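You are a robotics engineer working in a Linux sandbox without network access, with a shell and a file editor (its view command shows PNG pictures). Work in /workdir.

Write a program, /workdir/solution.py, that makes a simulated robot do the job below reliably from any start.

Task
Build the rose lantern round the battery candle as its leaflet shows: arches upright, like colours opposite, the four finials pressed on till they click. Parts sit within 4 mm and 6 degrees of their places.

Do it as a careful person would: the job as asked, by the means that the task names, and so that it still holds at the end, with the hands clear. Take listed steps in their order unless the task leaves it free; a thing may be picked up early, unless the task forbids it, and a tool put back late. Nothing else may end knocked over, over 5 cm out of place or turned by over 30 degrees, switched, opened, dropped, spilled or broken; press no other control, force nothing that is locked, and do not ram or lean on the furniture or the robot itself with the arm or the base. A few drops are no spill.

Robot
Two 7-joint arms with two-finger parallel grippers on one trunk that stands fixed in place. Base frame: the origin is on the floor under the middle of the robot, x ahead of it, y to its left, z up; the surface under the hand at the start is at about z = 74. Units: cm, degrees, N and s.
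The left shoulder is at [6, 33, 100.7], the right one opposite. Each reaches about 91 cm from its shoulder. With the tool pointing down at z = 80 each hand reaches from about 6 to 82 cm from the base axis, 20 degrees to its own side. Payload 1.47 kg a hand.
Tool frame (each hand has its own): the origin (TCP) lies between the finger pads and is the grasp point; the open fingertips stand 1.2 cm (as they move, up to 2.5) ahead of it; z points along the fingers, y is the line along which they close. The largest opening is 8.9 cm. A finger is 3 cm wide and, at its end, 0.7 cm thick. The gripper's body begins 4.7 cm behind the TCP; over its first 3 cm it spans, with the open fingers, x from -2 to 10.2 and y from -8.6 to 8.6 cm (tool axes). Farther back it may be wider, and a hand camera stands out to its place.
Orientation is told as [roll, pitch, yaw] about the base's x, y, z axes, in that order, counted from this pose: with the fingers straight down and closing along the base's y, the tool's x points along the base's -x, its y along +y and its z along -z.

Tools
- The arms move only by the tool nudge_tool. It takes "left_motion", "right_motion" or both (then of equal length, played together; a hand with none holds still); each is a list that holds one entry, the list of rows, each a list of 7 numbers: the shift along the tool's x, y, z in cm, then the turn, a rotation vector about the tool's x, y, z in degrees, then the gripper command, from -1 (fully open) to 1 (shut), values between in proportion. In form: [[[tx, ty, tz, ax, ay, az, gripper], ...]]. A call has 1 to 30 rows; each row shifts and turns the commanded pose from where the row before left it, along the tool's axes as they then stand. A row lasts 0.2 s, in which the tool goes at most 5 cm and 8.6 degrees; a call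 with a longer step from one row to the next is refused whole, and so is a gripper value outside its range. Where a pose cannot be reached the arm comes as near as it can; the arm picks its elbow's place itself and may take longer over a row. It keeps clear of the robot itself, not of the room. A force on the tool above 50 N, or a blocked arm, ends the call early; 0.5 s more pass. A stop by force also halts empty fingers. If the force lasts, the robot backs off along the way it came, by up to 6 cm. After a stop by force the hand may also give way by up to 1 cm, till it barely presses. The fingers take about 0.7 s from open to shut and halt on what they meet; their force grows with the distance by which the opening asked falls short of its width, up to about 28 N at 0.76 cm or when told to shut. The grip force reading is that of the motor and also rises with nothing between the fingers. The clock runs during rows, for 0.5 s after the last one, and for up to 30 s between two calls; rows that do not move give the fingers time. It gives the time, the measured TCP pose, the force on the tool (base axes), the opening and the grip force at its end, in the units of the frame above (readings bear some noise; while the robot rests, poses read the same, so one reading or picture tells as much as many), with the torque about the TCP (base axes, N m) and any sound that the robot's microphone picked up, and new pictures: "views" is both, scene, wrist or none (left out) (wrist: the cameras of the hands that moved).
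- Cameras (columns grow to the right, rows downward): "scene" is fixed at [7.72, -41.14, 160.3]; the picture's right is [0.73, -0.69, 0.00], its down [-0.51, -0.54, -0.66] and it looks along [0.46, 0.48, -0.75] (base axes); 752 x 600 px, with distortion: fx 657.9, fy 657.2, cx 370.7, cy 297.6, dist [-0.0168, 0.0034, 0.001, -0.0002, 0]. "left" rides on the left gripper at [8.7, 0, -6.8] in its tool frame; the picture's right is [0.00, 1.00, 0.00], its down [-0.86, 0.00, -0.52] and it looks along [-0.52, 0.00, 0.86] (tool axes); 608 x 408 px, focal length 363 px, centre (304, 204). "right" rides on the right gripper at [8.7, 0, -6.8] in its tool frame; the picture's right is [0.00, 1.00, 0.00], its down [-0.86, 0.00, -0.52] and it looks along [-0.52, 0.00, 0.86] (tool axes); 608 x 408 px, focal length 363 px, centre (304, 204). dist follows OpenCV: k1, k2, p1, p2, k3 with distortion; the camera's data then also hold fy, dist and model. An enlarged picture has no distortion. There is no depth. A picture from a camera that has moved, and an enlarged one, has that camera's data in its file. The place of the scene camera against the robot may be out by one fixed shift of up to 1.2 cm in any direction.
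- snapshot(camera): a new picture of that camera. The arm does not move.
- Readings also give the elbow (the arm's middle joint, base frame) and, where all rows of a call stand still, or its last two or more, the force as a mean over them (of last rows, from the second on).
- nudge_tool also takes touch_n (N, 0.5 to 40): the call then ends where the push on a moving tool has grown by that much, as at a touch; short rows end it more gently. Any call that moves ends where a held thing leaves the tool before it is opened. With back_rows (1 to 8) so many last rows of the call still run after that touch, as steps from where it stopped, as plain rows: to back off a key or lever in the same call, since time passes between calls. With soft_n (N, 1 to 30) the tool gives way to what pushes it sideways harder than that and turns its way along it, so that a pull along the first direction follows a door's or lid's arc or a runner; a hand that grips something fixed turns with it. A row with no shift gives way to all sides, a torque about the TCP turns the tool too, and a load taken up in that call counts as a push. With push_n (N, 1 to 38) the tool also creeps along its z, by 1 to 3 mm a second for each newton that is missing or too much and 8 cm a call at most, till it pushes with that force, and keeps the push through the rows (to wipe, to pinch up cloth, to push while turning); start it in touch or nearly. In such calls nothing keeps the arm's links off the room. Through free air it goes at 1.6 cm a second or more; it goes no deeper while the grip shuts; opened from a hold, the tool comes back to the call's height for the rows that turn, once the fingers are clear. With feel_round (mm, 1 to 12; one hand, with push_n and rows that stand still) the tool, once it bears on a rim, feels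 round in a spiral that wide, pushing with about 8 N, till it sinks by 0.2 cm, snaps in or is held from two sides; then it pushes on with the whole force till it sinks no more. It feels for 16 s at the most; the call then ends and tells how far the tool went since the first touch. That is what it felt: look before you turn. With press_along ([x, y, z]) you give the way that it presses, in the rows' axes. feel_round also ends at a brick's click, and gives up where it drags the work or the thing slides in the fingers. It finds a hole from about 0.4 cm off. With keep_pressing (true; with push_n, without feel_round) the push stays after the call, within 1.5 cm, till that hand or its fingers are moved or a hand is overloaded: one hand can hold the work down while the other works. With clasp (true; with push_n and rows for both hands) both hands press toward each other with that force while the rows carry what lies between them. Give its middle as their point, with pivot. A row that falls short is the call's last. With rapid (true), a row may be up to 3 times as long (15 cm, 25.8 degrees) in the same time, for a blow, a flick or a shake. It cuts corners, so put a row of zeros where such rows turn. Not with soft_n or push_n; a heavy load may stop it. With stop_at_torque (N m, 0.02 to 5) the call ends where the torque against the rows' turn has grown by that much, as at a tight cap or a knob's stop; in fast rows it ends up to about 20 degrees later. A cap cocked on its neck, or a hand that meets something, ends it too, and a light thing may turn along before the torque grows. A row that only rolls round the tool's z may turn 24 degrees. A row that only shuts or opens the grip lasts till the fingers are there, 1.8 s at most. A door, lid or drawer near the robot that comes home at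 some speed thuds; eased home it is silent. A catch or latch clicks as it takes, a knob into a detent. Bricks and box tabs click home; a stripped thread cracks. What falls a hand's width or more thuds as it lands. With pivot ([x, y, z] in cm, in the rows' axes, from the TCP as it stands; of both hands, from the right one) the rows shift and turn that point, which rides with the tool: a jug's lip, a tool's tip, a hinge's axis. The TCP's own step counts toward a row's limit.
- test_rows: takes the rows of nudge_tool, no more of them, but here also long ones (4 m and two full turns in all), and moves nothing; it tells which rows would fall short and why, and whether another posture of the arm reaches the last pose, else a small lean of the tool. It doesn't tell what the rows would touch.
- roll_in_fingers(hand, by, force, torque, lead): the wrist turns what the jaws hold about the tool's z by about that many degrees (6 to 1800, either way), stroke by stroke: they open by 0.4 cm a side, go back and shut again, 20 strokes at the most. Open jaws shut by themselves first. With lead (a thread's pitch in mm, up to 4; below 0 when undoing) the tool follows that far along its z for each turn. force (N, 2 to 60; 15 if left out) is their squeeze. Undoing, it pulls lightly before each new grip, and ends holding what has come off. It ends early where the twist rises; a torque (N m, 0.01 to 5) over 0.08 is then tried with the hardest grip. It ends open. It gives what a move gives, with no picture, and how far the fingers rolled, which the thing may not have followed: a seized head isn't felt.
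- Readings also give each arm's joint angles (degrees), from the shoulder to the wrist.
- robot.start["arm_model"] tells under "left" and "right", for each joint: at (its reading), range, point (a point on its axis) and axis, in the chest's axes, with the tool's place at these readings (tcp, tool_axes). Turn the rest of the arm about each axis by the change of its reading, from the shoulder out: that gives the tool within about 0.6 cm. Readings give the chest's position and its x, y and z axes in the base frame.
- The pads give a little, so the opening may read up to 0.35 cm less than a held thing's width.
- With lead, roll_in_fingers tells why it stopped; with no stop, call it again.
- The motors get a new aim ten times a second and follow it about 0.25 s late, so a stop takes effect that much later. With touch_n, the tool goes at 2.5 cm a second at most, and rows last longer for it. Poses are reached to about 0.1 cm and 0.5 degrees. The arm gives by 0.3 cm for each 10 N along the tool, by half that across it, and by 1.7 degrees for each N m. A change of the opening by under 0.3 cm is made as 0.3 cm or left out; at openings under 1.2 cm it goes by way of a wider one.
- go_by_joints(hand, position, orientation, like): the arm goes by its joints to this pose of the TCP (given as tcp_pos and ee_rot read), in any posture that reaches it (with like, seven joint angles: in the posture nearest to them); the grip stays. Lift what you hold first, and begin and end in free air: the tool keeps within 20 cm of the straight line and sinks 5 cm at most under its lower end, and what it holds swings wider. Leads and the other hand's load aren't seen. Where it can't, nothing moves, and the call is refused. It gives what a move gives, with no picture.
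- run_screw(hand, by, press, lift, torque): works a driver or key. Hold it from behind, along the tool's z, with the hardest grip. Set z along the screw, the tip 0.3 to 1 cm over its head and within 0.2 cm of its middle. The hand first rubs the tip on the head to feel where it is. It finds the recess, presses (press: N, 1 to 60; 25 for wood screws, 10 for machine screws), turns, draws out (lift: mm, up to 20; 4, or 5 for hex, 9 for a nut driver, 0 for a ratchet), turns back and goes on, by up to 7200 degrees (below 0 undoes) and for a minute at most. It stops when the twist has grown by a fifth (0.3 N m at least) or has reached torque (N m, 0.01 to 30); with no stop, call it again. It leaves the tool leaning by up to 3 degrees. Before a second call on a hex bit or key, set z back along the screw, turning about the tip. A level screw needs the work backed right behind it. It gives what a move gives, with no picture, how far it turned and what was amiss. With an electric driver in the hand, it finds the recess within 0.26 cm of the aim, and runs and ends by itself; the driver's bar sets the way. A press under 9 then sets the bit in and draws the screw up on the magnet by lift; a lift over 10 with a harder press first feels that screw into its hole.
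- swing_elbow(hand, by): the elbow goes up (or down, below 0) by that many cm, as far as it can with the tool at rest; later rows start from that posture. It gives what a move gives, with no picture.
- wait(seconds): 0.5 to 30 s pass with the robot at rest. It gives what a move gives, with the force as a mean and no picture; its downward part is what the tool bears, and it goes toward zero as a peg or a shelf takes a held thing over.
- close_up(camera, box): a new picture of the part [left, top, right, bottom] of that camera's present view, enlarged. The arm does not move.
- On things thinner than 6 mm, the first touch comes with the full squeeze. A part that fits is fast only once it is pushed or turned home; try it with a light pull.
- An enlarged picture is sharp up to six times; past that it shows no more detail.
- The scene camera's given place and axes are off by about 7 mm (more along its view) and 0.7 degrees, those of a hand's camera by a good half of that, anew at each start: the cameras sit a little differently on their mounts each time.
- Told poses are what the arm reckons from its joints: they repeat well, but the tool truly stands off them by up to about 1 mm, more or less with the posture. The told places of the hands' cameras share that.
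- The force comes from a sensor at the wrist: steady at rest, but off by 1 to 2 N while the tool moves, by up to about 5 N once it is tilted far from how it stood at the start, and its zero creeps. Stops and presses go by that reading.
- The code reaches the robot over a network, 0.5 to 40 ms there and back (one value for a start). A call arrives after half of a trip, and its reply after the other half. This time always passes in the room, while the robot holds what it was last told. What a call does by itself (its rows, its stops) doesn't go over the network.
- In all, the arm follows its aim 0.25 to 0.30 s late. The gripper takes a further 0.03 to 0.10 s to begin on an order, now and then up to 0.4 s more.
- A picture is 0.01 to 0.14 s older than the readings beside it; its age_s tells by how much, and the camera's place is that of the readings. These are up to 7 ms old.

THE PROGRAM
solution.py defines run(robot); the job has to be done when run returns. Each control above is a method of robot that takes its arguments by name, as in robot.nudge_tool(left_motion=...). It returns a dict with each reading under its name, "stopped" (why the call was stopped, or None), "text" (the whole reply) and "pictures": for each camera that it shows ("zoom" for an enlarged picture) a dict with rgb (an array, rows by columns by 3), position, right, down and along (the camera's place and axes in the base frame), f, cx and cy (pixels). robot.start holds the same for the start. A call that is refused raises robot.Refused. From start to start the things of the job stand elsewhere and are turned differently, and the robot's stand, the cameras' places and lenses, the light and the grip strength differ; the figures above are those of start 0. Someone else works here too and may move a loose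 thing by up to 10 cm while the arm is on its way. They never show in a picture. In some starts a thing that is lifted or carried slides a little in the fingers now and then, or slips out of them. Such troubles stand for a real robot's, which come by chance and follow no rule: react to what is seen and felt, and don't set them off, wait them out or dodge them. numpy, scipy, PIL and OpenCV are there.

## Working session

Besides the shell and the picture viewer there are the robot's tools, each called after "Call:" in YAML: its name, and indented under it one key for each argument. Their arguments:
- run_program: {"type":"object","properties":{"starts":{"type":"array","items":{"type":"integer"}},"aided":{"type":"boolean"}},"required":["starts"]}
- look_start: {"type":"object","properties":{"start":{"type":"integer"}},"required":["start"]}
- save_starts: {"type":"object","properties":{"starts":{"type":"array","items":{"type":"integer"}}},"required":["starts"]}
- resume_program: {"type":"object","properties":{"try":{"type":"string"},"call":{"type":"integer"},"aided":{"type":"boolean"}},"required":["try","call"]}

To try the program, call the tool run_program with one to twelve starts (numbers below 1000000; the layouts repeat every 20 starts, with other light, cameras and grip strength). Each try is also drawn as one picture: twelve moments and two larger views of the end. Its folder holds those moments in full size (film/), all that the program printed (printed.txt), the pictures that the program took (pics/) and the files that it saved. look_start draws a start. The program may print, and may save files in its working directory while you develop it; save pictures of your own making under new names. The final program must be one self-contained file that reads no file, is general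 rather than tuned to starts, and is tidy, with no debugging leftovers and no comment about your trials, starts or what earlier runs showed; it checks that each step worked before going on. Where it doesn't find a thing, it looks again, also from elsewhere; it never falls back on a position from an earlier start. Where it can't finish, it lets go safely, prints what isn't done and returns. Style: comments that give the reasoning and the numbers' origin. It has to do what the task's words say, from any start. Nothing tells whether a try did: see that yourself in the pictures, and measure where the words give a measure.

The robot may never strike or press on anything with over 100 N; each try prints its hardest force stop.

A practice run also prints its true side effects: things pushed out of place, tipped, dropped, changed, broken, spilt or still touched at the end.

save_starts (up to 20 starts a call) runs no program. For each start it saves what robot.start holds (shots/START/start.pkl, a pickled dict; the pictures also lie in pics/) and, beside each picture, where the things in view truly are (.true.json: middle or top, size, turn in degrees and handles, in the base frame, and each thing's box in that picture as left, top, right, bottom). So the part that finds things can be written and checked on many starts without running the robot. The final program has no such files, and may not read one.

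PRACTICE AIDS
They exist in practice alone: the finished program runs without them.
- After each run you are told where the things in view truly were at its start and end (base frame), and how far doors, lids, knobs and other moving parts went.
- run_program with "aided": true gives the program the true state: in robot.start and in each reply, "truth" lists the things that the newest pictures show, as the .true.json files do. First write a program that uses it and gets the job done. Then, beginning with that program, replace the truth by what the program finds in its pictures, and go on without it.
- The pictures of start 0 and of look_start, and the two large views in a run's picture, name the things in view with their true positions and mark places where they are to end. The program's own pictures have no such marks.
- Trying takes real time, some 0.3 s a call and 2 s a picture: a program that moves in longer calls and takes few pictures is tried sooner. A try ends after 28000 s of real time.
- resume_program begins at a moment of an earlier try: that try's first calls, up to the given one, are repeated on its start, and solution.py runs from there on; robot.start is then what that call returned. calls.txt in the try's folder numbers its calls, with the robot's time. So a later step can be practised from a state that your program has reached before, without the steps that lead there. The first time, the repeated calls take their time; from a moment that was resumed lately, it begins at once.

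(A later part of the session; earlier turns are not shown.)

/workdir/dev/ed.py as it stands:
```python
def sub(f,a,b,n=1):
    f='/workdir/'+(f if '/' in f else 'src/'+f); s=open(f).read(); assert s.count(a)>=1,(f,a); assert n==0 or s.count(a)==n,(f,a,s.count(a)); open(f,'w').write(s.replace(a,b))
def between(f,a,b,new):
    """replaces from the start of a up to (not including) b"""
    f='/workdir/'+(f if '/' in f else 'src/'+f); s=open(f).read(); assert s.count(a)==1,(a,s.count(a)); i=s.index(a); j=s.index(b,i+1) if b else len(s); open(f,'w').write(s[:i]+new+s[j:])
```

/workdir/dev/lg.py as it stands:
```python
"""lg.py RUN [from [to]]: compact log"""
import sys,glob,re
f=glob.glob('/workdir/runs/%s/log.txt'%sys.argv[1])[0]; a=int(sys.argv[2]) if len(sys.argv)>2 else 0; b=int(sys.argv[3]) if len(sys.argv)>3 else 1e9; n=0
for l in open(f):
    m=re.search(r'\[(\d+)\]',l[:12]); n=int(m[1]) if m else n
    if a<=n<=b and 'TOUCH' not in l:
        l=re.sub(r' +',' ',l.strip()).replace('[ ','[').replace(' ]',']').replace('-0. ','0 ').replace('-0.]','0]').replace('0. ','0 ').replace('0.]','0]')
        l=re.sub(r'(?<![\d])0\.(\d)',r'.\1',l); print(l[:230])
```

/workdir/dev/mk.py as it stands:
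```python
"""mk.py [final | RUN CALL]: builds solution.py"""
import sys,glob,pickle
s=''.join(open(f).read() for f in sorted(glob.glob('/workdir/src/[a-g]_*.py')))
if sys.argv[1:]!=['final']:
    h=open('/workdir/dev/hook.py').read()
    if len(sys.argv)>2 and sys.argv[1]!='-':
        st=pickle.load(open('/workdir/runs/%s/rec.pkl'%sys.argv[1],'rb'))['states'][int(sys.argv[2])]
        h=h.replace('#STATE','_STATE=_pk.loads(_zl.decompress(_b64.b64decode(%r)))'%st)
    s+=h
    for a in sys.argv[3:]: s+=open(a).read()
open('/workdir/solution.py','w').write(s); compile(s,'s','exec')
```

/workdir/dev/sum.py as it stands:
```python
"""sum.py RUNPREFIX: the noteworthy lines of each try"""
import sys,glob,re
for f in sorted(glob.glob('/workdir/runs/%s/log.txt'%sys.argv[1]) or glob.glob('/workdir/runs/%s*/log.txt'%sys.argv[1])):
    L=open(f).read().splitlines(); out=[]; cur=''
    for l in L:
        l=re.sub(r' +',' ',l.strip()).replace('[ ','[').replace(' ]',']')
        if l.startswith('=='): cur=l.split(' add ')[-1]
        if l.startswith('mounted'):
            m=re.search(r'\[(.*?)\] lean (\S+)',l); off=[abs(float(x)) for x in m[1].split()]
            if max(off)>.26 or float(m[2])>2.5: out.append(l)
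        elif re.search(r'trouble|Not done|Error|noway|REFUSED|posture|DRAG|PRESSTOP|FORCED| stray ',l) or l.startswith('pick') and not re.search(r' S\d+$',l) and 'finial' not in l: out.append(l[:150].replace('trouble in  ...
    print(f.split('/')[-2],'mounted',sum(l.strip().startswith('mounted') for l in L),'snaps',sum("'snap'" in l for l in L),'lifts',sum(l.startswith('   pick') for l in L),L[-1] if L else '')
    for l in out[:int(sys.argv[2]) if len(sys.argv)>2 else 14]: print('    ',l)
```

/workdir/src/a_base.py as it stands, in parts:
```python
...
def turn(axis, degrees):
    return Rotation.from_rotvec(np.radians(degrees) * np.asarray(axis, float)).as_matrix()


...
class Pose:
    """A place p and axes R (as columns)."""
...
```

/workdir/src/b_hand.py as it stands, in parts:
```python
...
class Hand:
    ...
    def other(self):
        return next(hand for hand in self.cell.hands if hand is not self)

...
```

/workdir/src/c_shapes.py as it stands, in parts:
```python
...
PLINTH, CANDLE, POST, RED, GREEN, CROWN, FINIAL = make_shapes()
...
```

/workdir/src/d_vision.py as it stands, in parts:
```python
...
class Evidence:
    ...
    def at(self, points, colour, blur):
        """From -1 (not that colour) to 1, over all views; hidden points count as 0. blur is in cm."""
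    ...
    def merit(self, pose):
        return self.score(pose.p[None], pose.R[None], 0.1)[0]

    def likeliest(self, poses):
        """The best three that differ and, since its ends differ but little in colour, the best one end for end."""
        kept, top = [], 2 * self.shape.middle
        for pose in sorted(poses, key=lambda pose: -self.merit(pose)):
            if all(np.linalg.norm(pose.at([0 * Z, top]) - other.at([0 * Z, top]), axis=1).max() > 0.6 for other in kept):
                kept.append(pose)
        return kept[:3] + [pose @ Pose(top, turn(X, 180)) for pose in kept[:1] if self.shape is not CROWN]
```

View /workdir/tmp/a.png

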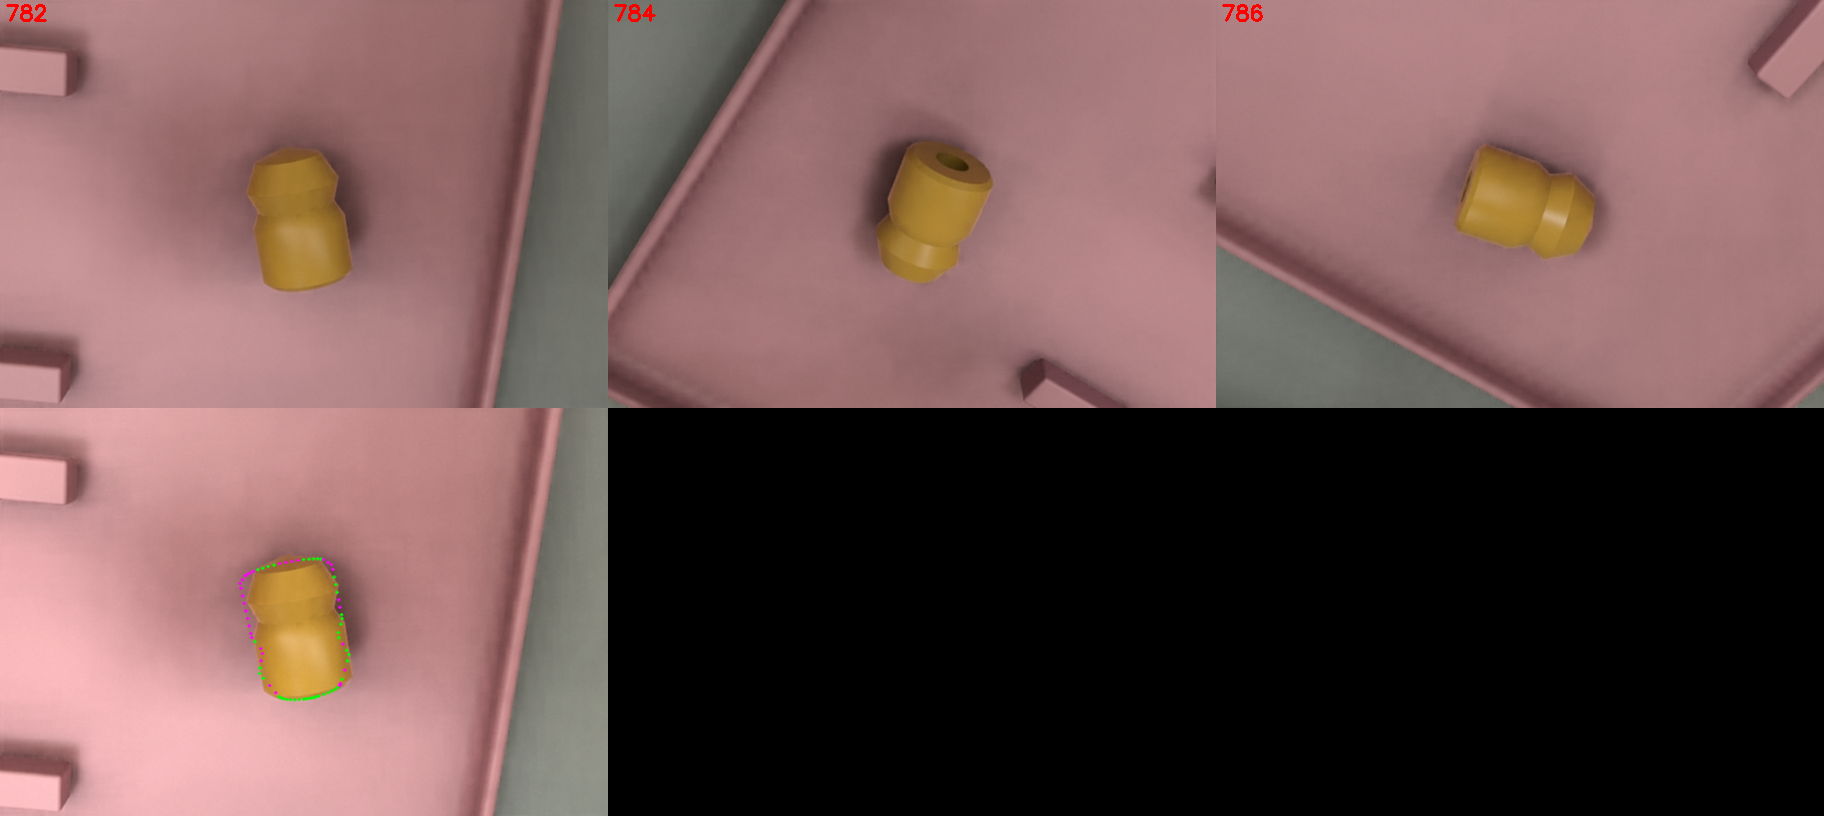

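```bash
cd /workdir && python - <<'E'
import sys; sys.path.insert(0,'dev')
from ed import *
between('d_vision.py','    def likeliest(self, poses):',None,'''    def likeliest(self, poses):
        """The best three that differ, and the best one turned in ways that colour hardly tells apart."""
        kept, middle = [], self.shape.middle
        for pose in sorted(poses, key=lambda pose: -self.merit(pose)):
            ends = pose.at([0 * Z, 2 * middle])
            if all(np.linalg.norm(ends - other.at([0 * Z, 2 * middle]), axis=1).max() > 0.6 for other in kept):
                kept.append(pose)
        if not kept or self.shape is CROWN or self.merit(kept[0]) < 0:
            return kept[:3]
        turns = [kept[0].R @ turn(X, 180)] if self.shape is not FINIAL else \\
            [turn(Z, yaw) @ turn(Y, tip) for tip, step in ((0, 360), (45, 60), (90, 36), (135, 60), (180, 360))
             for yaw in range(0, 360, step)]
        return kept[:3] + [Pose(kept[0].at(middle) - R @ middle, R) for R in turns]
''')
E
python dev/mk.py; cat dev/off.py | head -20; time python dev/stray.py 033_start9 786 | cut -c1-400
```

```text
import sys; sys.path.insert(0,'/workdir/dev')
from data import *
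exec(''.join(open('/workdir/src/'+f).read() for f in ('a_base.py','c_shapes.py','d_vision.py')))
class FH:
    def __init__(s,side): s.side=side; s.mount=np.zeros(6); s.balance=np.ones(3); s.opening=8.89; s.pose=None
def mkview(p,h,opening=8.89):
    u,_,v=np.linalg.svd(np.stack([p['right'],p['down'],p['along']],1)); ua,_,va=np.linalg.svd(CAMERA_AXES)
    h.pose=Pose(p['position'],u@v)@Pose(CAMERA_AT,ua@va).inverse(); h.opening=opening
    return View(p,h,[h])
def sviews(k):
    S=survey(k); out=[]
    g=np.stack(np.meshgrid(np.arange(32,45.),np.arange(-30,30.),[74.]),-1).reshape(-1,3)
    for s in S:
        h=FH(s); vs=[mkview(p,h) for p in S[s]]
        h.balance=np.array([135,150,150])/np.median(np.vstack([sample(v.rgb,v.pixels(g[v.shows(g)])[None])[0] for v in vs if v.shows(g).any()]),0)
        out+=vs
    return out
def draw(view,parts,others=(),scale=1):
    im=np.clip(view.rgb*1.25,0,255).astype(np.uint8); im=cv2.resize(im,None,fx=scale,fy=scale,interpolation=cv2.INTER_CUBIC)
    boxes=[b for p in {*parts,*others} for b in p.boxes(True)]
033_start9 786 finial close [ 74.  -40.6  75.2] L89 h9 err [ 0.01 -0.11 -0.03] tilt 90 44+40 44+48 42+54 44+40 55+47 41+32 40+28 44+56 35+18 28+18 89+58 88+58 27+8 31+13 24+26 49+54 48+54 31+14 33+19 33+20 52+54 44+54 35+25 43+50 32+43 33+36 31+50 6s
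real	0m7.423s
user	0m7.306s
sys	0m0.167s
```

Call:
run_program:
  starts: [3,4,23,24,43,44,49,50]

```text
start 3: the program ran to its end; ended at 1162 s after 592 calls; force stops 0; side effects: none; picture: runs/034_start3/film.png
truly, at the start (base frame, cm): lantern plinth middle [57.5, -3.4, 75.2], turned -107.0 degrees; grooved post middle [55.2, 12.4, 81.3], turned -94.0 degrees; red window panel middle [56.1, 22.4, 79.5], turned -94.0 degrees; grooved post middle [60.1, 12.1, 81.3], turned -94.0 degrees; green window panel middle [61.1, 22.0, 79.5], turned -94.0 degrees; grooved post middle [65.1, 11.7, 81.3], turned -94.0 degrees; red window panel middle [66.1, 21.6, 79.5], turned -94.0 degrees; grooved post middle [70.1, 11.3, 81.3], turned -94.0 degrees; green window panel middle [71.1, 21.2, 79.5], turned -94.0 degrees; lantern crown middle [67.0, -21.8, 75.6], turned -90.0 degrees; battery candle middle [61.0, -33.9, 76.3], turned -152.0 degrees; finial middle [43.1, -15.6, 74.8], turned 100.0 degrees; finial middle [55.0, -33.9, 75.2], turned 156.0 degrees; finial middle [70.6, -33.9, 75.2], turned -169.0 degrees; finial middle [52.5, -20.6, 75.2], turned -52.0 degrees; lantern parts tray middle [63.0, -25.3, 74.6], turned -90.0 degrees
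truly, at the end (base frame, cm): lantern plinth middle [57.5, -3.4, 75.2], turned -107.0 degrees; grooved post middle [51.9, -6.4, 81.5], turned -108.0 degrees; red window panel middle [61.9, -4.7, 81.3], turned -107.0 degrees; grooved post middle [60.5, -9.0, 81.5], turned -107.0 degrees; green window panel middle [58.9, 0.8, 81.3], turned -17.0 degrees; grooved post middle [63.2, -0.4, 81.5], turned -108.0 degrees; red window panel middle [53.2, -2.1, 81.3], turned -107.0 degrees; grooved post middle [54.6, 2.2, 81.5], turned -107.0 degrees; green window panel middle [56.3, -7.8, 81.3], turned -17.0 degrees; lantern crown middle [57.6, -3.4, 86.8], turned -107.0 degrees; battery candle middle [57.6, -3.4, 77.8], turned -19.0 degrees; finial middle [63.2, -0.4, 88.5], turned 75.0 degrees; finial middle [51.9, -6.4, 88.5], turned -67.0 degrees; finial middle [60.5, -9.1, 88.5], turned -61.0 degrees; finial middle [54.5, 2.2, 88.5], turned -122.0 degrees; folded cream t-shirt middle [60.5, -50.4, 77.1], turned -89.0 degrees
[592] Done: the lantern is built.

start 4: the program ran to its end; ended at 1015 s after 540 calls; force stops 0; side effects: none; picture: runs/034_start4/film.png
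truly, at the start (base frame, cm): lantern plinth middle [66.9, 2.3, 75.2], turned -157.0 degrees; grooved post middle [55.0, 17.0, 81.3], turned -90.0 degrees; red window panel middle [55.2, 27.0, 79.5], turned -90.0 degrees; grooved post middle [60.0, 17.0, 81.3], turned -90.0 degrees; green window panel middle [60.2, 27.0, 79.5], turned -90.0 degrees; grooved post middle [65.0, 17.0, 81.3], turned -90.0 degrees; red window panel middle [65.2, 27.0, 79.5], turned -90.0 degrees; grooved post middle [70.0, 17.0, 81.3], turned -90.0 degrees; green window panel middle [70.2, 27.0, 79.5], turned -90.0 degrees; lantern crown middle [67.0, -16.8, 75.6], turned -90.0 degrees; battery candle middle [67.0, -27.5, 76.3], turned -90.0 degrees; finial middle [39.7, -8.8, 74.8], turned 85.0 degrees; finial middle [57.6, -22.7, 75.2], turned -13.0 degrees; finial middle [52.3, -25.2, 75.2], turned 0.0 degrees; finial middle [56.4, -13.5, 75.2], turned -54.0 degrees; lantern parts tray middle [63.0, -20.3, 74.6], turned -90.0 degrees
truly, at the end (base frame, cm): lantern plinth middle [66.9, 2.3, 75.2], turned -157.0 degrees; grooved post middle [61.0, 4.7, 81.5], turned -157.0 degrees; red window panel middle [62.8, 0.5, 81.3], turned -66.0 degrees; grooved post middle [64.6, -3.6, 81.5], turned -157.0 degrees; green window panel middle [65.2, 6.5, 81.3], turned 23.0 degrees; grooved post middle [69.3, 8.2, 81.5], turned -157.0 degrees; red window panel middle [71.1, 4.1, 81.3], turned -67.0 degrees; grooved post middle [72.8, 0.0, 81.5], turned -157.0 degrees; green window panel middle [68.8, -1.8, 81.3], turned 23.0 degrees; lantern crown middle [67.0, 2.3, 86.8], turned -67.0 degrees; battery candle middle [67.0, 2.3, 77.8], turned -157.0 degrees; finial middle [61.0, 4.7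, 88.5], turned -35.0 degrees; finial middle [72.8, 0.0, 88.5], turned 37.0 degrees; finial middle [69.3, 8.2, 88.5], turned 38.0 degrees; finial middle [64.6, -3.6, 88.5], turned -83.0 degrees; folded cream t-shirt middle [60.5, -45.4, 77.1], turned -89.0 degrees
[540] Done: the lantern is built.

start 23: the program ran to its end; ended at 1186 s after 609 calls; force stops 0; side effects: none; picture: runs/034_start23/film.png
truly, at the start (base frame, cm): lantern plinth middle [57.5, -3.4, 75.2], turned -107.0 degrees; grooved post middle [55.2, 12.4, 81.3], turned -94.0 degrees; red window panel middle [56.1, 22.4, 79.5], turned -94.0 degrees; grooved post middle [60.1, 12.1, 81.3], turned -94.0 degrees; green window panel middle [61.1, 22.0, 79.5], turned -94.0 degrees; grooved post middle [65.1, 11.7, 81.3], turned -94.0 degrees; red window panel middle [66.1, 21.6, 79.5], turned -94.0 degrees; grooved post middle [70.1, 11.3, 81.3], turned -94.0 degrees; green window panel middle [71.1, 21.2, 79.5], turned -94.0 degrees; lantern crown middle [67.0, -21.8, 75.6], turned -90.0 degrees; battery candle middle [61.0, -33.9, 76.3], turned -152.0 degrees; finial middle [43.1, -15.6, 74.8], turned 100.0 degrees; finial middle [55.0, -33.9, 75.2], turned 156.0 degrees; finial middle [70.6, -33.9, 75.2], turned -169.0 degrees; finial middle [52.5, -20.6, 75.2], turned -52.0 degrees; lantern parts tray middle [63.0, -25.3, 74.6], turned -90.0 degrees
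truly, at the end (base frame, cm): lantern plinth middle [57.5, -3.4, 75.2], turned -107.0 degrees; grooved post middle [54.5, 2.2, 81.5], turned -107.0 degrees; red window panel middle [61.9, -4.6, 81.3], turned -107.0 degrees; grooved post middle [60.5, -9.0, 81.5], turned -106.0 degrees; green window panel middle [58.8, 0.9, 81.3], turned -17.0 degrees; grooved post middle [51.9, -6.4, 81.5], turned -107.0 degrees; red window panel middle [53.2, -2.1, 81.3], turned -107.0 degrees; grooved post middle [63.1, -0.4, 81.5], turned -107.0 degrees; green window panel middle [56.3, -7.7, 81.3], turned -17.0 degrees; lantern crown middle [57.5, -3.4, 86.8], turned -106.0 degrees; battery candle middle [57.5, -3.3, 77.8], turned -19.0 degrees; finial middle [63.1, -0.4, 88.5], turned 74.0 degrees; finial middle [54.5, 2.2, 88.5], turned -62.0 degrees; finial middle [60.5, -9.0, 88.5], turned -62.0 degrees; finial middle [51.9, -6.4, 88.5], turned -152.0 degrees; folded cream t-shirt middle [60.5, -50.4, 77.1], turned -89.0 degrees
[609] Done: the lantern is built.

start 24: the program ran to its end; ended at 1104 s after 584 calls; force stops 0; side effects: none; picture: runs/034_start24/film.png
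truly, at the start (base frame, cm): lantern plinth middle [66.9, 2.3, 75.2], turned -157.0 degrees; grooved post middle [55.0, 17.0, 81.3], turned -90.0 degrees; red window panel middle [55.2, 27.0, 79.5], turned -90.0 degrees; grooved post middle [60.0, 17.0, 81.3], turned -90.0 degrees; green window panel middle [60.2, 27.0, 79.5], turned -90.0 degrees; grooved post middle [65.0, 17.0, 81.3], turned -90.0 degrees; red window panel middle [65.2, 27.0, 79.5], turned -90.0 degrees; grooved post middle [70.0, 17.0, 81.3], turned -90.0 degrees; green window panel middle [70.2, 27.0, 79.5], turned -90.0 degrees; lantern crown middle [67.0, -16.8, 75.6], turned -90.0 degrees; battery candle middle [67.0, -27.5, 76.3], turned -90.0 degrees; finial middle [39.7, -8.8, 74.8], turned 85.0 degrees; finial middle [57.6, -22.7, 75.2], turned -13.0 degrees; finial middle [52.3, -25.2, 75.2], turned 0.0 degrees; finial middle [56.4, -13.5, 75.2], turned -54.0 degrees; lantern parts tray middle [63.0, -20.3, 74.6], turned -90.0 degrees
truly, at the end (base frame, cm): lantern plinth middle [66.8, 2.3, 75.2], turned -156.0 degrees; grooved post middle [72.8, 0.0, 81.5], turned -156.0 degrees; red window panel middle [65.1, 6.5, 81.3], turned 23.0 degrees; grooved post middle [64.5, -3.6, 81.5], turned -157.0 degrees; green window panel middle [62.8, 0.4, 81.3], turned -66.0 degrees; grooved post middle [69.1, 8.2, 81.5], turned -66.0 degrees; red window panel middle [68.7, -1.8, 81.3], turned 24.0 degrees; grooved post middle [60.9, 4.6, 81.5], turned -157.0 degrees; green window panel middle [71.0, 4.1, 81.3], turned -66.0 degrees; lantern crown middle [66.8, 2.3, 86.8], turned -66.0 degrees; battery candle middle [66.9, 2.3, 77.8], turned -156.0 degrees; finial middle [60.9, 4.6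, 88.5], turned -52.0 degrees; finial middle [72.8, 0.0, 88.5], turned 62.0 degrees; finial middle [69.1, 8.2, 88.5], turned 17.0 degrees; finial middle [64.5, -3.6, 88.5], turned -82.0 degrees; folded cream t-shirt middle [60.5, -45.4, 77.1], turned -89.0 degrees
[584] Done: the lantern is built.

start 43: the program ran to its end; ended at 1084 s after 560 calls; force stops 0; side effects: none; picture: runs/034_start43/film.png
truly, at the start (base frame, cm): lantern plinth middle [57.5, -3.4, 75.2], turned -107.0 degrees; grooved post middle [55.2, 12.4, 81.3], turned -94.0 degrees; red window panel middle [56.1, 22.4, 79.5], turned -94.0 degrees; grooved post middle [60.1, 12.1, 81.3], turned -94.0 degrees; green window panel middle [61.1, 22.0, 79.5], turned -94.0 degrees; grooved post middle [65.1, 11.7, 81.3], turned -94.0 degrees; red window panel middle [66.1, 21.6, 79.5], turned -94.0 degrees; grooved post middle [70.1, 11.3, 81.3], turned -94.0 degrees; green window panel middle [71.1, 21.2, 79.5], turned -94.0 degrees; lantern crown middle [67.0, -21.8, 75.6], turned -90.0 degrees; battery candle middle [61.0, -33.9, 76.3], turned -152.0 degrees; finial middle [43.1, -15.6, 74.8], turned 100.0 degrees; finial middle [55.0, -33.9, 75.2], turned 156.0 degrees; finial middle [70.6, -33.9, 75.2], turned -169.0 degrees; finial middle [52.5, -20.6, 75.2], turned -52.0 degrees; lantern parts tray middle [63.0, -25.3, 74.6], turned -90.0 degrees
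truly, at the end (base frame, cm): lantern plinth middle [57.6, -3.4, 75.2], turned -107.0 degrees; grooved post middle [54.5, 2.2, 81.5], turned -107.0 degrees; red window panel middle [53.3, -2.2, 81.3], turned -106.0 degrees; grooved post middle [63.1, -0.4, 81.5], turned -107.0 degrees; green window panel middle [58.9, 0.9, 81.3], turned -17.0 degrees; grooved post middle [52.0, -6.4, 81.5], turned -106.0 degrees; red window panel middle [62.0, -4.6, 81.3], turned -106.0 degrees; grooved post middle [60.6, -9.0, 81.5], turned -107.0 degrees; green window panel middle [56.3, -7.7, 81.3], turned -16.0 degrees; lantern crown middle [57.6, -3.3, 86.8], turned -107.0 degrees; battery candle middle [57.6, -3.4, 77.8], turned -19.0 degrees; finial middle [54.5, 2.2, 88.5], turned 72.0 degrees; finial middle [63.1, -0.4, 88.5], turned -61.0 degrees; finial middle [60.6, -9.0, 88.5], turned -92.0 degrees; finial middle [52.0, -6.4, 88.5], turned -120.0 degrees; folded cream t-shirt middle [60.5, -50.4, 77.1], turned -89.0 degrees
[560] Done: the lantern is built.

start 44: the program ran to its end; ended at 1248 s after 615 calls; force stops 0; side effects: none; picture: runs/034_start44/film.png
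truly, at the start (base frame, cm): lantern plinth middle [66.9, 2.3, 75.2], turned -157.0 degrees; grooved post middle [55.0, 17.0, 81.3], turned -90.0 degrees; red window panel middle [55.2, 27.0, 79.5], turned -90.0 degrees; grooved post middle [60.0, 17.0, 81.3], turned -90.0 degrees; green window panel middle [60.2, 27.0, 79.5], turned -90.0 degrees; grooved post middle [65.0, 17.0, 81.3], turned -90.0 degrees; red window panel middle [65.2, 27.0, 79.5], turned -90.0 degrees; grooved post middle [70.0, 17.0, 81.3], turned -90.0 degrees; green window panel middle [70.2, 27.0, 79.5], turned -90.0 degrees; lantern crown middle [67.0, -16.8, 75.6], turned -90.0 degrees; battery candle middle [67.0, -27.5, 76.3], turned -90.0 degrees; finial middle [39.7, -8.8, 74.8], turned 85.0 degrees; finial middle [57.6, -22.7, 75.2], turned -13.0 degrees; finial middle [52.3, -25.2, 75.2], turned 0.0 degrees; finial middle [56.4, -13.5, 75.2], turned -54.0 degrees; lantern parts tray middle [63.0, -20.3, 74.6], turned -90.0 degrees
truly, at the end (base frame, cm): lantern plinth middle [66.8, 2.4, 75.2], turned -156.0 degrees; grooved post middle [60.9, 4.7, 81.5], turned -156.0 degrees; red window panel middle [65.1, 6.5, 81.3], turned 23.0 degrees; grooved post middle [64.5, -3.5, 81.5], turned -156.0 degrees; green window panel middle [62.8, 0.6, 81.3], turned -66.0 degrees; grooved post middle [69.2, 8.3, 81.5], turned -156.0 degrees; red window panel middle [68.7, -1.7, 81.3], turned 24.0 degrees; grooved post middle [72.8, 0.1, 81.5], turned -156.0 degrees; green window panel middle [71.0, 4.2, 81.3], turned -66.0 degrees; lantern crown middle [66.9, 2.4, 86.8], turned -66.0 degrees; battery candle middle [66.9, 2.4, 77.8], turned -157.0 degrees; finial middle [60.9, 4.7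, 88.5], turned -35.0 degrees; finial middle [64.5, -3.5, 88.5], turned -112.0 degrees; finial middle [69.2, 8.3, 88.5], turned 28.0 degrees; finial middle [72.8, 0.1, 88.5], turned -111.0 degrees; folded cream t-shirt middle [60.5, -45.4, 77.1], turned -89.0 degrees
[615] Done: the lantern is built.

start 49: the program ran to its end; ended at 1265 s after 630 calls; force stops 0; side effects: none; picture: runs/034_start49/film.png
truly, at the start (base frame, cm): lantern plinth middle [70.1, -14.0, 75.2], turned 78.0 degrees; grooved post middle [60.0, 2.0, 81.3], turned -90.0 degrees; red window panel middle [60.2, 12.0, 79.5], turned -90.0 degrees; grooved post middle [65.0, 2.0, 81.3], turned -90.0 degrees; green window panel middle [65.2, 12.0, 79.5], turned -90.0 degrees; grooved post middle [70.0, 2.0, 81.3], turned -90.0 degrees; red window panel middle [70.2, 12.0, 79.5], turned -90.0 degrees; grooved post middle [75.0, 2.0, 81.3], turned -90.0 degrees; green window panel middle [75.2, 12.0, 79.5], turned -90.0 degrees; lantern crown middle [72.0, -31.8, 75.6], turned -90.0 degrees; battery candle middle [78.3, -44.6, 76.3], turned -146.0 degrees; finial middle [63.4, -26.1, 75.2], turned -125.0 degrees; finial middle [73.0, -42.8, 75.2], turned 15.0 degrees; finial middle [65.6, -45.0, 75.2], turned 46.0 degrees; finial middle [64.5, -41.6, 75.2], turned 26.0 degrees; lantern parts tray middle [68.0, -35.3, 74.6], turned -90.0 degrees
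truly, at the end (base frame, cm): lantern plinth middle [70.0, -14.3, 75.2], turned 79.0 degrees; grooved post middle [73.5, -19.5, 81.5], turned -101.0 degrees; red window panel middle [65.6, -13.4, 81.3], turned -101.0 degrees; grooved post middle [64.7, -17.8, 81.5], turned -101.0 degrees; green window panel middle [69.2, -18.7, 81.3], turned 169.0 degrees; grooved post middle [66.4, -9.0, 81.5], turned -101.0 degrees; red window panel middle [74.4, -15.1, 81.3], turned -101.0 degrees; grooved post middle [75.3, -10.7, 81.5], turned -101.0 degrees; green window panel middle [70.8, -9.9, 81.3], turned -11.0 degrees; lantern crown middle [70.1, -14.2, 86.8], turned -101.0 degrees; battery candle middle [70.0, -14.3, 77.8], turned -158.0 degrees; finial middle [66.4, -9.0, 88.5], turned 34.0 degrees; finial middle [75.2, -10.8, 88.5], turned 93.0 degrees; finial middle [73.5, -19.5, 88.5], turned -88.0 degrees; finial middle [64.7, -17.8, 88.5], turned -86.0 degrees
[630] Done: the lantern is built.

start 50: the program ran to its end; ended at 1045 s after 555 calls; force stops 0; side effects: none; picture: runs/034_start50/film.png
truly, at the start (base frame, cm): lantern plinth middle [62.8, -2.1, 75.2], turned 67.0 degrees; grooved post middle [59.5, 13.0, 81.3], turned -95.0 degrees; red window panel middle [60.6, 23.0, 79.5], turned -95.0 degrees; grooved post middle [64.5, 12.6, 81.3], turned -95.0 degrees; green window panel middle [65.6, 22.5, 79.5], turned -95.0 degrees; grooved post middle [69.5, 12.2, 81.3], turned -95.0 degrees; red window panel middle [70.6, 22.1, 79.5], turned -95.0 degrees; grooved post middle [74.5, 11.7, 81.3], turned -95.0 degrees; green window panel middle [75.5, 21.7, 79.5], turned -95.0 degrees; lantern crown middle [72.0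, -21.8, 75.6], turned -90.0 degrees; battery candle middle [74.7, -34.2, 76.3], turned 101.0 degrees; finial middle [47.9, -13.1, 74.8], turned 130.0 degrees; finial middle [57.7, -23.0, 75.2], turned -133.0 degrees; finial middle [64.3, -35.4, 75.2], turned 23.0 degrees; finial middle [59.9, -26.9, 75.2], turned 42.0 degrees; panel rack middle [67.5, 18.4, 75.0], turned -95.0 degrees
truly, at the end (base frame, cm): lantern plinth middle [62.8, -2.1, 75.2], turned 67.0 degrees; grooved post middle [65.2, -8.0, 81.5], turned -114.0 degrees; red window panel middle [67.0, -4.0, 81.3], turned -113.0 degrees; grooved post middle [60.5, 3.8, 81.5], turned -114.0 degrees; green window panel middle [64.7, 1.9, 81.3], turned -23.0 degrees; grooved post middle [56.9, -4.4, 81.5], turned -113.0 degrees; red window panel middle [58.7, -0.3, 81.3], turned -113.0 degrees; grooved post middle [68.8, 0.2, 81.5], turned -113.0 degrees; green window panel middle [61.1, -6.3, 81.3], turned -24.0 degrees; lantern crown middle [62.9, -2.1, 86.8], turned -24.0 degrees; battery candle middle [62.9, -2.1, 77.8], turned -133.0 degrees; finial middle [57.0, -4.4, 88.5], turned 37.0 degrees; finial middle [65.2, -8.0, 88.5], turned 20.0 degrees; finial middle [68.7, 0.2, 88.5], turned 171.0 degrees; finial middle [60.5, 3.8, 88.5], turned -39.0 degrees; folded cream t-shirt middle [65.5, -50.4, 77.1], turned -89.0 degrees
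[555] Done: the lantern is built.
```

```bash
cd /workdir && python dev/sum.py 034 20 | cut -c1-170
```

```text
034_start23 mounted 14 snaps 4 lifts 24 cpu 213 s
     [257] !travel: the crown slipped out of the fingers
     [356] DRAG finial(52.7,-20.9,75.3|L90 h-142)
     [372] !pick: the fingers met something on their way to the finial
     [450] !pick: the fingers didn't get the finial
034_start24 mounted 14 snaps 4 lifts 22 cpu 187 s
     [305] !pick: the finial isn't where it was seen
     [544] REFUSED go_by_joints it found no way there; nothing moved
034_start3 mounted 14 snaps 4 lifts 23 cpu 202 s
     [321] DRAG finial(52.5,-20.7,75.3|L90 h-142)
     [339] !pick: the fingers didn't get the finial
     [407] !pick: the finial isn't where it was seen
034_start4 mounted 14 snaps 4 lifts 21 cpu 164 s
     [471] REFUSED go_by_joints it found no way there; nothing moved
     [472] REFUSED go_by_joints it found no way there; nothing moved
     [487] !pick: the finial isn't where it was seen
034_start43 mounted 14 snaps 4 lifts 21 cpu 189 s
     [329] DRAG finial(52.4,-20.6,75.2|L89 h-142)
     [343] !pick: the finial isn't where it was seen
     [394] REFUSED go_by_joints it found no way there; nothing moved
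     [395] REFUSED go_by_joints it found no way there; nothing moved
     [396] REFUSED go_by_joints it found no way there; nothing moved
     [397] REFUSED go_by_joints it found no way there; nothing moved
     [398] REFUSED go_by_joints it found no way there; nothing moved
     [398] !travel: the left hand has no free way
     noway left [37.7 -8.7 83.2] -> [37.8 8.4 79.7] yaw -210 tilt -30 [19. 27. 15. 119. 69. 59. -140.] [36. 25. 1. 113. 3. 72. 4.]
     [517] REFUSED go_by_joints it found no way there; nothing moved
     [518] REFUSED go_by_joints it found no way there; nothing moved
     [519] REFUSED go_by_joints it found no way there; nothing moved
     [520] REFUSED go_by_joints it found no way there; nothing moved
     [521] REFUSED go_by_joints it found no way there; nothing moved
     [521] !travel: the left hand has no free way
     noway left [37.6 -8.8 83.2] -> [37.8 8.3 79.7] yaw -210 tilt -30 [21. 27. 13. 120. 70. 59. -140.] [36. 25. 1. 113. 3. 72. 4.]
034_start44 mounted 14 snaps 4 lifts 23 cpu 258 s
     [164] !travel: the red slipped out of the fingers
     [184] stray red red?(55.9,1.2,75.5|L74 h23) 95+82 95+82 40+8 84+64
     [191] stray red red?(55.9,1.2,75.4|L74 h23) 93+78 0+0 0+0 86+61
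     pick left red(55.9,1.2,75.4|L74 h23) tool yaw 23 tilt 0 C6
     [214] stray red red?(38.1,9.8,74.1|L90 h59) 93+78 33+17 25+10 85+61
     pick left red(38.1,9.8,74.1|L90 h59) tool yaw 59 tilt 45 R1
     [225] !travel: the red slipped out of the fingers
     [245] stray red red?(51.6,14.9,75.9|L106 h155) 94+81 49+-4 93+-9 84+64
     [252] stray red red?(51.6,14.9,76.0|L106 h155) 95+78 0+0 0+0 85+61
     pick right red(51.6,14.9,76.0|L106 h155) tool yaw -202 tilt 46 R2
034_start49 mounted 14 snaps 4 lifts 23 cpu 255 s
     [119] !travel: the post slipped out of the fingers
     [140] stray post post?(63.5,-4.8,74.7|L90 h-172) 83+70 68+59 82+-2 68+59
     [148] stray post post?(63.6,-4.8,74.8|L89 h-172) 90+77 90+77 69+64 67+61
     pick left post(63.6,-4.8,74.8|L89 h-172) tool yaw -172 tilt 59 R0
     [398] stray finial finial?(64.6,-41.4,75.2|L89 h-19) 49+40 47+54 45+51 42+52 48+44 36+8 49+41 55+51 52+42 50+38 82+53 34+10 37+11 31+12 51+49 48+50 32
     [540] !pick: the fingers didn't get the finial
034_start50 mounted 14 snaps 4 lifts 21 cpu 188 s
     [50] stray candle candle?(74.8,-34.3,76.2|L22 h138) 47+37 40+37 34+32 65+16
     [57] stray candle candle?(74.7,-34.2,76.2|29) 94+58 95+58 0+0 46+16
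     [304] REFUSED go_by_joints it found no way there; nothing moved
     [305] REFUSED go_by_joints it found no way there; nothing moved
     [306] REFUSED go_by_joints it found no way there; nothing moved
     [351] REFUSED go_by_joints it found no way there; nothing moved
     [352] REFUSED go_by_joints it found no way there; nothing moved
     [353] REFUSED go_by_joints it found no way there; nothing moved
     [354] REFUSED go_by_joints it found no way there; nothing moved
     [355] REFUSED go_by_joints it found no way there; nothing moved
     [355] !travel: the right hand has no free way
     noway right [57.5 -23.6 100.] -> [45.3 0.3 80.1] yaw -210 tilt 42 [-0. -7. 4. 131. 54. 35. -82.] [64. 25. -11. 121. -57. 46. 129.]
     [480] DRAG finial(64.3,-35.2,75.2|L89 h-19)
```

View /workdir/runs/034_start44/film.png

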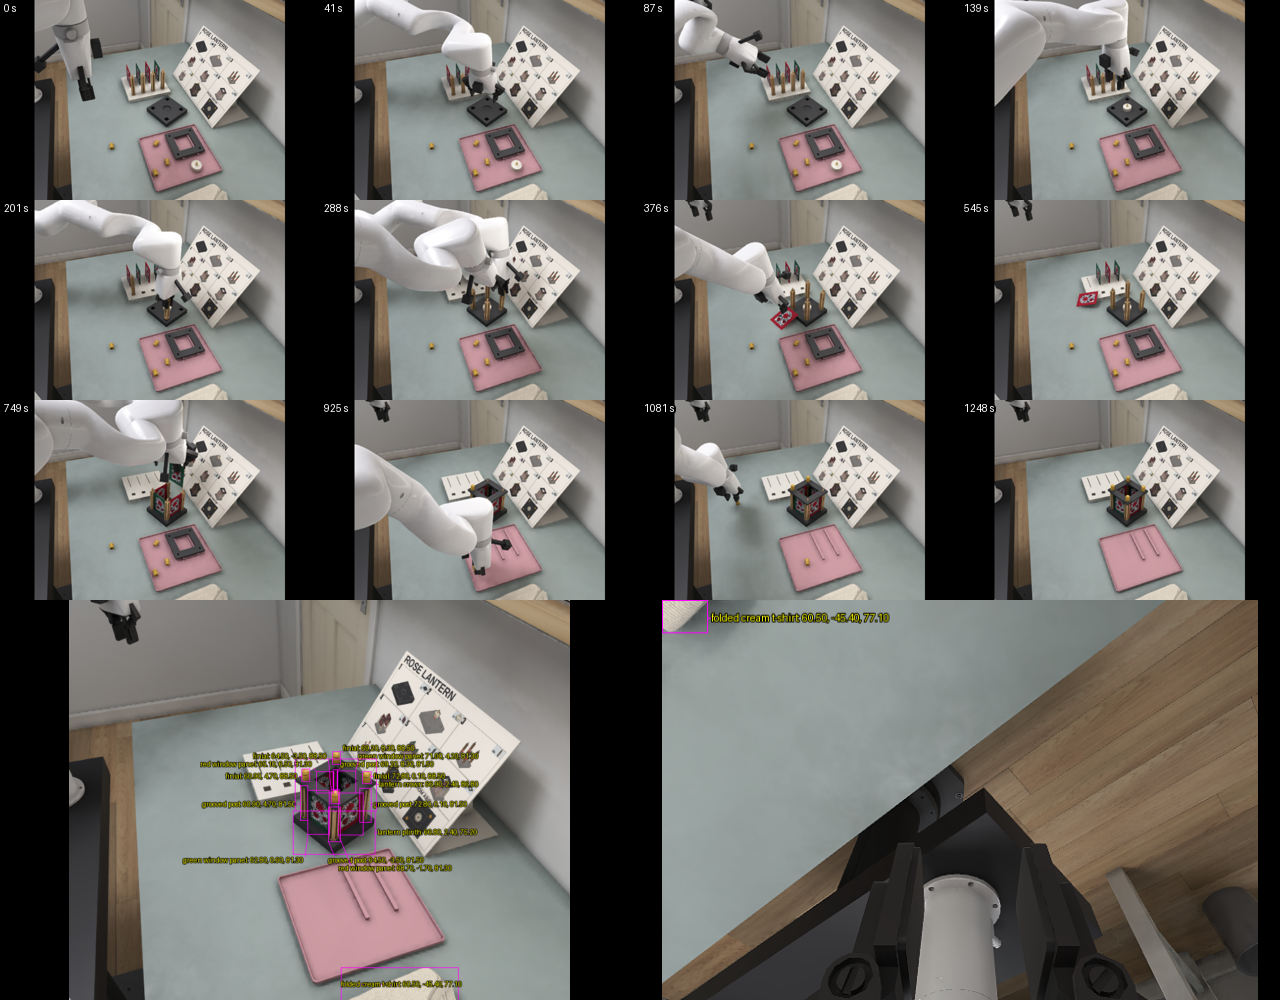

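```bash
cd /workdir && python dev/lg.py 034_start23 345 385 | cut -c1-190; echo; python dev/lg.py 034_start23 435 480 | cut -c1-190; echo;  python dev/lg.py 034_start3 315 372 | cut -c1-190; echo; python dev/lg.py 034_start49 528 570 | cut -c1-190
```

```text
[345] at [.03 -.08 -.05] rot [-.2 -.5 0] F [.5 .6 8.9] w 1.68
[346] at [.09 -.1 -.07] rot [-.4 -.6 0] F [.2 .4 12.] w 1.68
[347] nudge_tool {'heard': 'snap'}
[347] at [.1 -.06 -.15] rot [-.5 -.8 0] F [-.1 .3 15.2] w 1.68
[351] fit plinth 68/0/89/5/0/92/64/82/0/0/94 [.01 -.03 0] [.1 .1 -.1] | finial 87 [0 -.02 .09] [0 .3 0]
mounted finial [.05 .01 .07] lean .3
== [351] t=690.8 add finial
[356] fit finial 79 [-.05 -.01 0] [0 0 -2.8]
[356] examined finial(52.7,-20.9,75.3|L90 h-142)
[356] DRAG finial(52.7,-20.9,75.3|L90 h-142)
[360] at [-.25 -.26 3.36] rot [180 .5 -.3] F [.4 -.2 .9] w .0
[361] at [3.87 .99 .46] rot [0 -.2 -.1] F [-3. -1.4 9.7] w .0
[366] fit finial 86 [-.02 -.01 -.02] [0 -.1 -3.3]
[366] examined finial(56.3,-19.7,75.2|L89 h-143)
pick right finial(56.3,-19.7,75.2|L89 h-143) tool yaw -143 tilt 59 R0
[370] fit finial 75 [.25 -.05 -.02] [0 -.1 .3]
[372] trouble in pick: the fingers met something on their way to the finial
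Trying another way: the fingers met something on their way to the finial.
== [372] t=732.4 add finial
[376] fit finial 84 [-.02 .01 -.01] [0 0 3.5]
[376] examined finial(58.3,-32.7,75.2|L89 h63)
pick right finial(58.3,-32.7,75.2|L89 h63) tool yaw -116 tilt 0 C20
[380] fit finial 72 [-.01 .04 -.01] [0 -.1 .5]
[381] at [.01 .01 -.08] rot [.1 .1 -.2] F [.9 -.2 .6] w 3.25
[382] at [0 .01 -.09] rot [.1 .1 .3] F [.8 -.4 .7] w 1.65

[435] at [.07 -.05 -.06] rot [-.4 -.7 0] F [-.2 .4 12.4] w 1.65
[436] nudge_tool {'heard': 'snap'}
[436] at [.11 -.08 -.15] rot [-.6 -.8 0] F [-.9 .6 16.6] w 1.65
[440] fit plinth 38/41/0/56/37/0/84/0/0/6/89/88 [-.04 .04 .03] [-.1 0 -.2] | finial 84 [-.03 .01 -.01] [0 -.2 0]
mounted finial [-.04 -.01 -.03] lean .1
== [440] t=864.1 add finial
pick right finial(56.0,-19.8,75.2|L89 h-143) tool yaw -143 tilt 59 R0
[446] fit finial 74 [-.14 .04 -.01] [0 0 -.4]
[447] at [-.05 .03 .02] rot [.2 -.1 .1] F [-.8 0 2.] w 3.28
[448] at [.27 .08 .64] rot [.6 -1. .1] F [-.4 -.1 12.2] w .0
[450] trouble in pick: the fingers didn't get the finial
Looking again: the fingers didn't get the finial.
[472] found plinth(57.7,-3.4,75.2|73) finial?(74.9,-34.1,75.7|0) finial?(58.9,-18.7,75.7|0)
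== [472] t=921.8 add finial
[475] fit finial 79 [-.02 -.01 0] [0 0 .6]
[475] examined finial(58.5,-18.9,75.2|L89 h-179)
pick right finial(58.5,-18.9,75.2|L89 h-179) tool yaw -179 tilt 0 C1
[479] fit finial 81 [-.06 -.05 -.01] [0 0 .5]
[480] at [.01 .03 -.03] rot [-.1 .1 .1] F [.4 -.6 .5] w 3.28

[316] fit plinth 86/5/83/0/30/77/80/86/60/7/84 [0 0 -.08] [.1 .2 -.1] | finial 81 [-.01 0 .08] [0 0 0]
mounted finial [0 .01 .16] lean .1
== [316] t=615.0 add finial
[321] fit finial 76 [-.06 0 0] [0 0 -2.1]
[321] examined finial(52.5,-20.7,75.3|L90 h-142)
[321] DRAG finial(52.5,-20.7,75.3|L90 h-142)
[325] at [-.29 -.29 3.27] rot [179.8 0 -.2] F [-.1 0 .1] w .0
[326] at [3.98 .99 .45] rot [.1 -.2 .1] F [-2.6 -.6 8.8] w .0
[331] fit finial 87 [-.01 0 -.01] [0 -.1 -2.2]
[331] examined finial(56.2,-19.5,75.2|L89 h-142)
pick right finial(56.2,-19.5,75.2|L89 h-142) tool yaw -142 tilt 59 R0
[335] fit finial 79 [.08 -.01 -.01] [0 0 -.4]
[336] at [-.08 .05 -.02] rot [.1 .2 .2] F [-.9 -.6 -.1] w 3.32
[337] at [.34 .16 .65] rot [.4 -.9 .1] F [.5 .9 9.6] w .0
[339] trouble in pick: the fingers didn't get the finial
Looking again: the fingers didn't get the finial.
[361] found plinth(57.6,-3.5,75.2|72) finial?(74.5,-35.1,75.7|0) finial?(59.1,-32.9,75.7|0) finial?(58.9,-19.2,75.7|0)
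== [361] t=695.3 add finial
[363] fit finial 73 [-.06 -.02 0] [0 0 -1.4]
[363] examined finial(58.5,-19.3,75.2|L90 h-171)
pick left finial(58.5,-19.3,75.2|L90 h-171) tool yaw -171 tilt 22 C8
[369] fit finial 73 [-.06 0 0] [0 0 .4]
[370] at [.04 .01 .05] rot [-.1 .1 .1] F [.3 -.4 .4] w 2.65
[371] at [.03 .01 .05] rot [-.1 .1 .1] F [.2 -.1 .5] w 1.64

[528] fit plinth 81/20/0/80/28/92/75/82/0/0/89/84/0 [-.02 0 .03] [-.1 -.1 .1] | finial 84 [-.06 .03 .07] [-.1 .1 0]
mounted finial [-.06 .01 .04] lean .2
== [528] t=1062.7 add finial
[532] fit finial 86 [.05 -.03 -.01] [0 0 -4.9]
[532] examined finial(72.9,-42.6,75.2|L90 h15)
pick right finial(72.9,-42.6,75.2|L90 h15) tool yaw -164 tilt 0 C20
[536] fit finial 59 [-.39 .21 0] [0 0 -.3]
[537] at [.05 -.01 -.02] rot [0 -.1 .1] F [.5 -.6 .3] w 3.29
[538] at [.05 0 -.02] rot [0 -.1 .1] F [.4 -.6 .3] w .0
[540] trouble in pick: the fingers didn't get the finial
Looking again: the fingers didn't get the finial.
[563] found plinth(70.0,-14.3,75.2|78) finial?(63.8,-39.2,75.7|0)
== [563] t=1119.0 add finial
[565] fit finial 90 [.05 -.01 -.01] [0 0 -1.]
[565] examined finial(63.8,-39.0,75.2|L89 h29)
pick right finial(63.8,-39.0,75.2|L89 h29) tool yaw -150 tilt 0 C20
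[569] fit finial 76 [.02 0 -.01] [0 0 -.1]
[570] at [-.01 -.01 -.07] rot [.1 -.2 .1] F [.5 -.3 -.1] w 3.24
```

```bash
cd /workdir && python dev/rep.py 034_start3 321 331 335 363
```

```text
[321] finial 76 [-0.06 -0.    0.  ] [-0.   0.  -2.1]
[331] finial 87 [-0.01  0.   -0.01] [-0.  -0.1 -2.2]
[335] finial 79 [ 0.08 -0.01 -0.01] [-0.  -0.  -0.4]
[363] finial 73 [-0.06 -0.02 -0.  ] [-0.   0.  -1.4]
```

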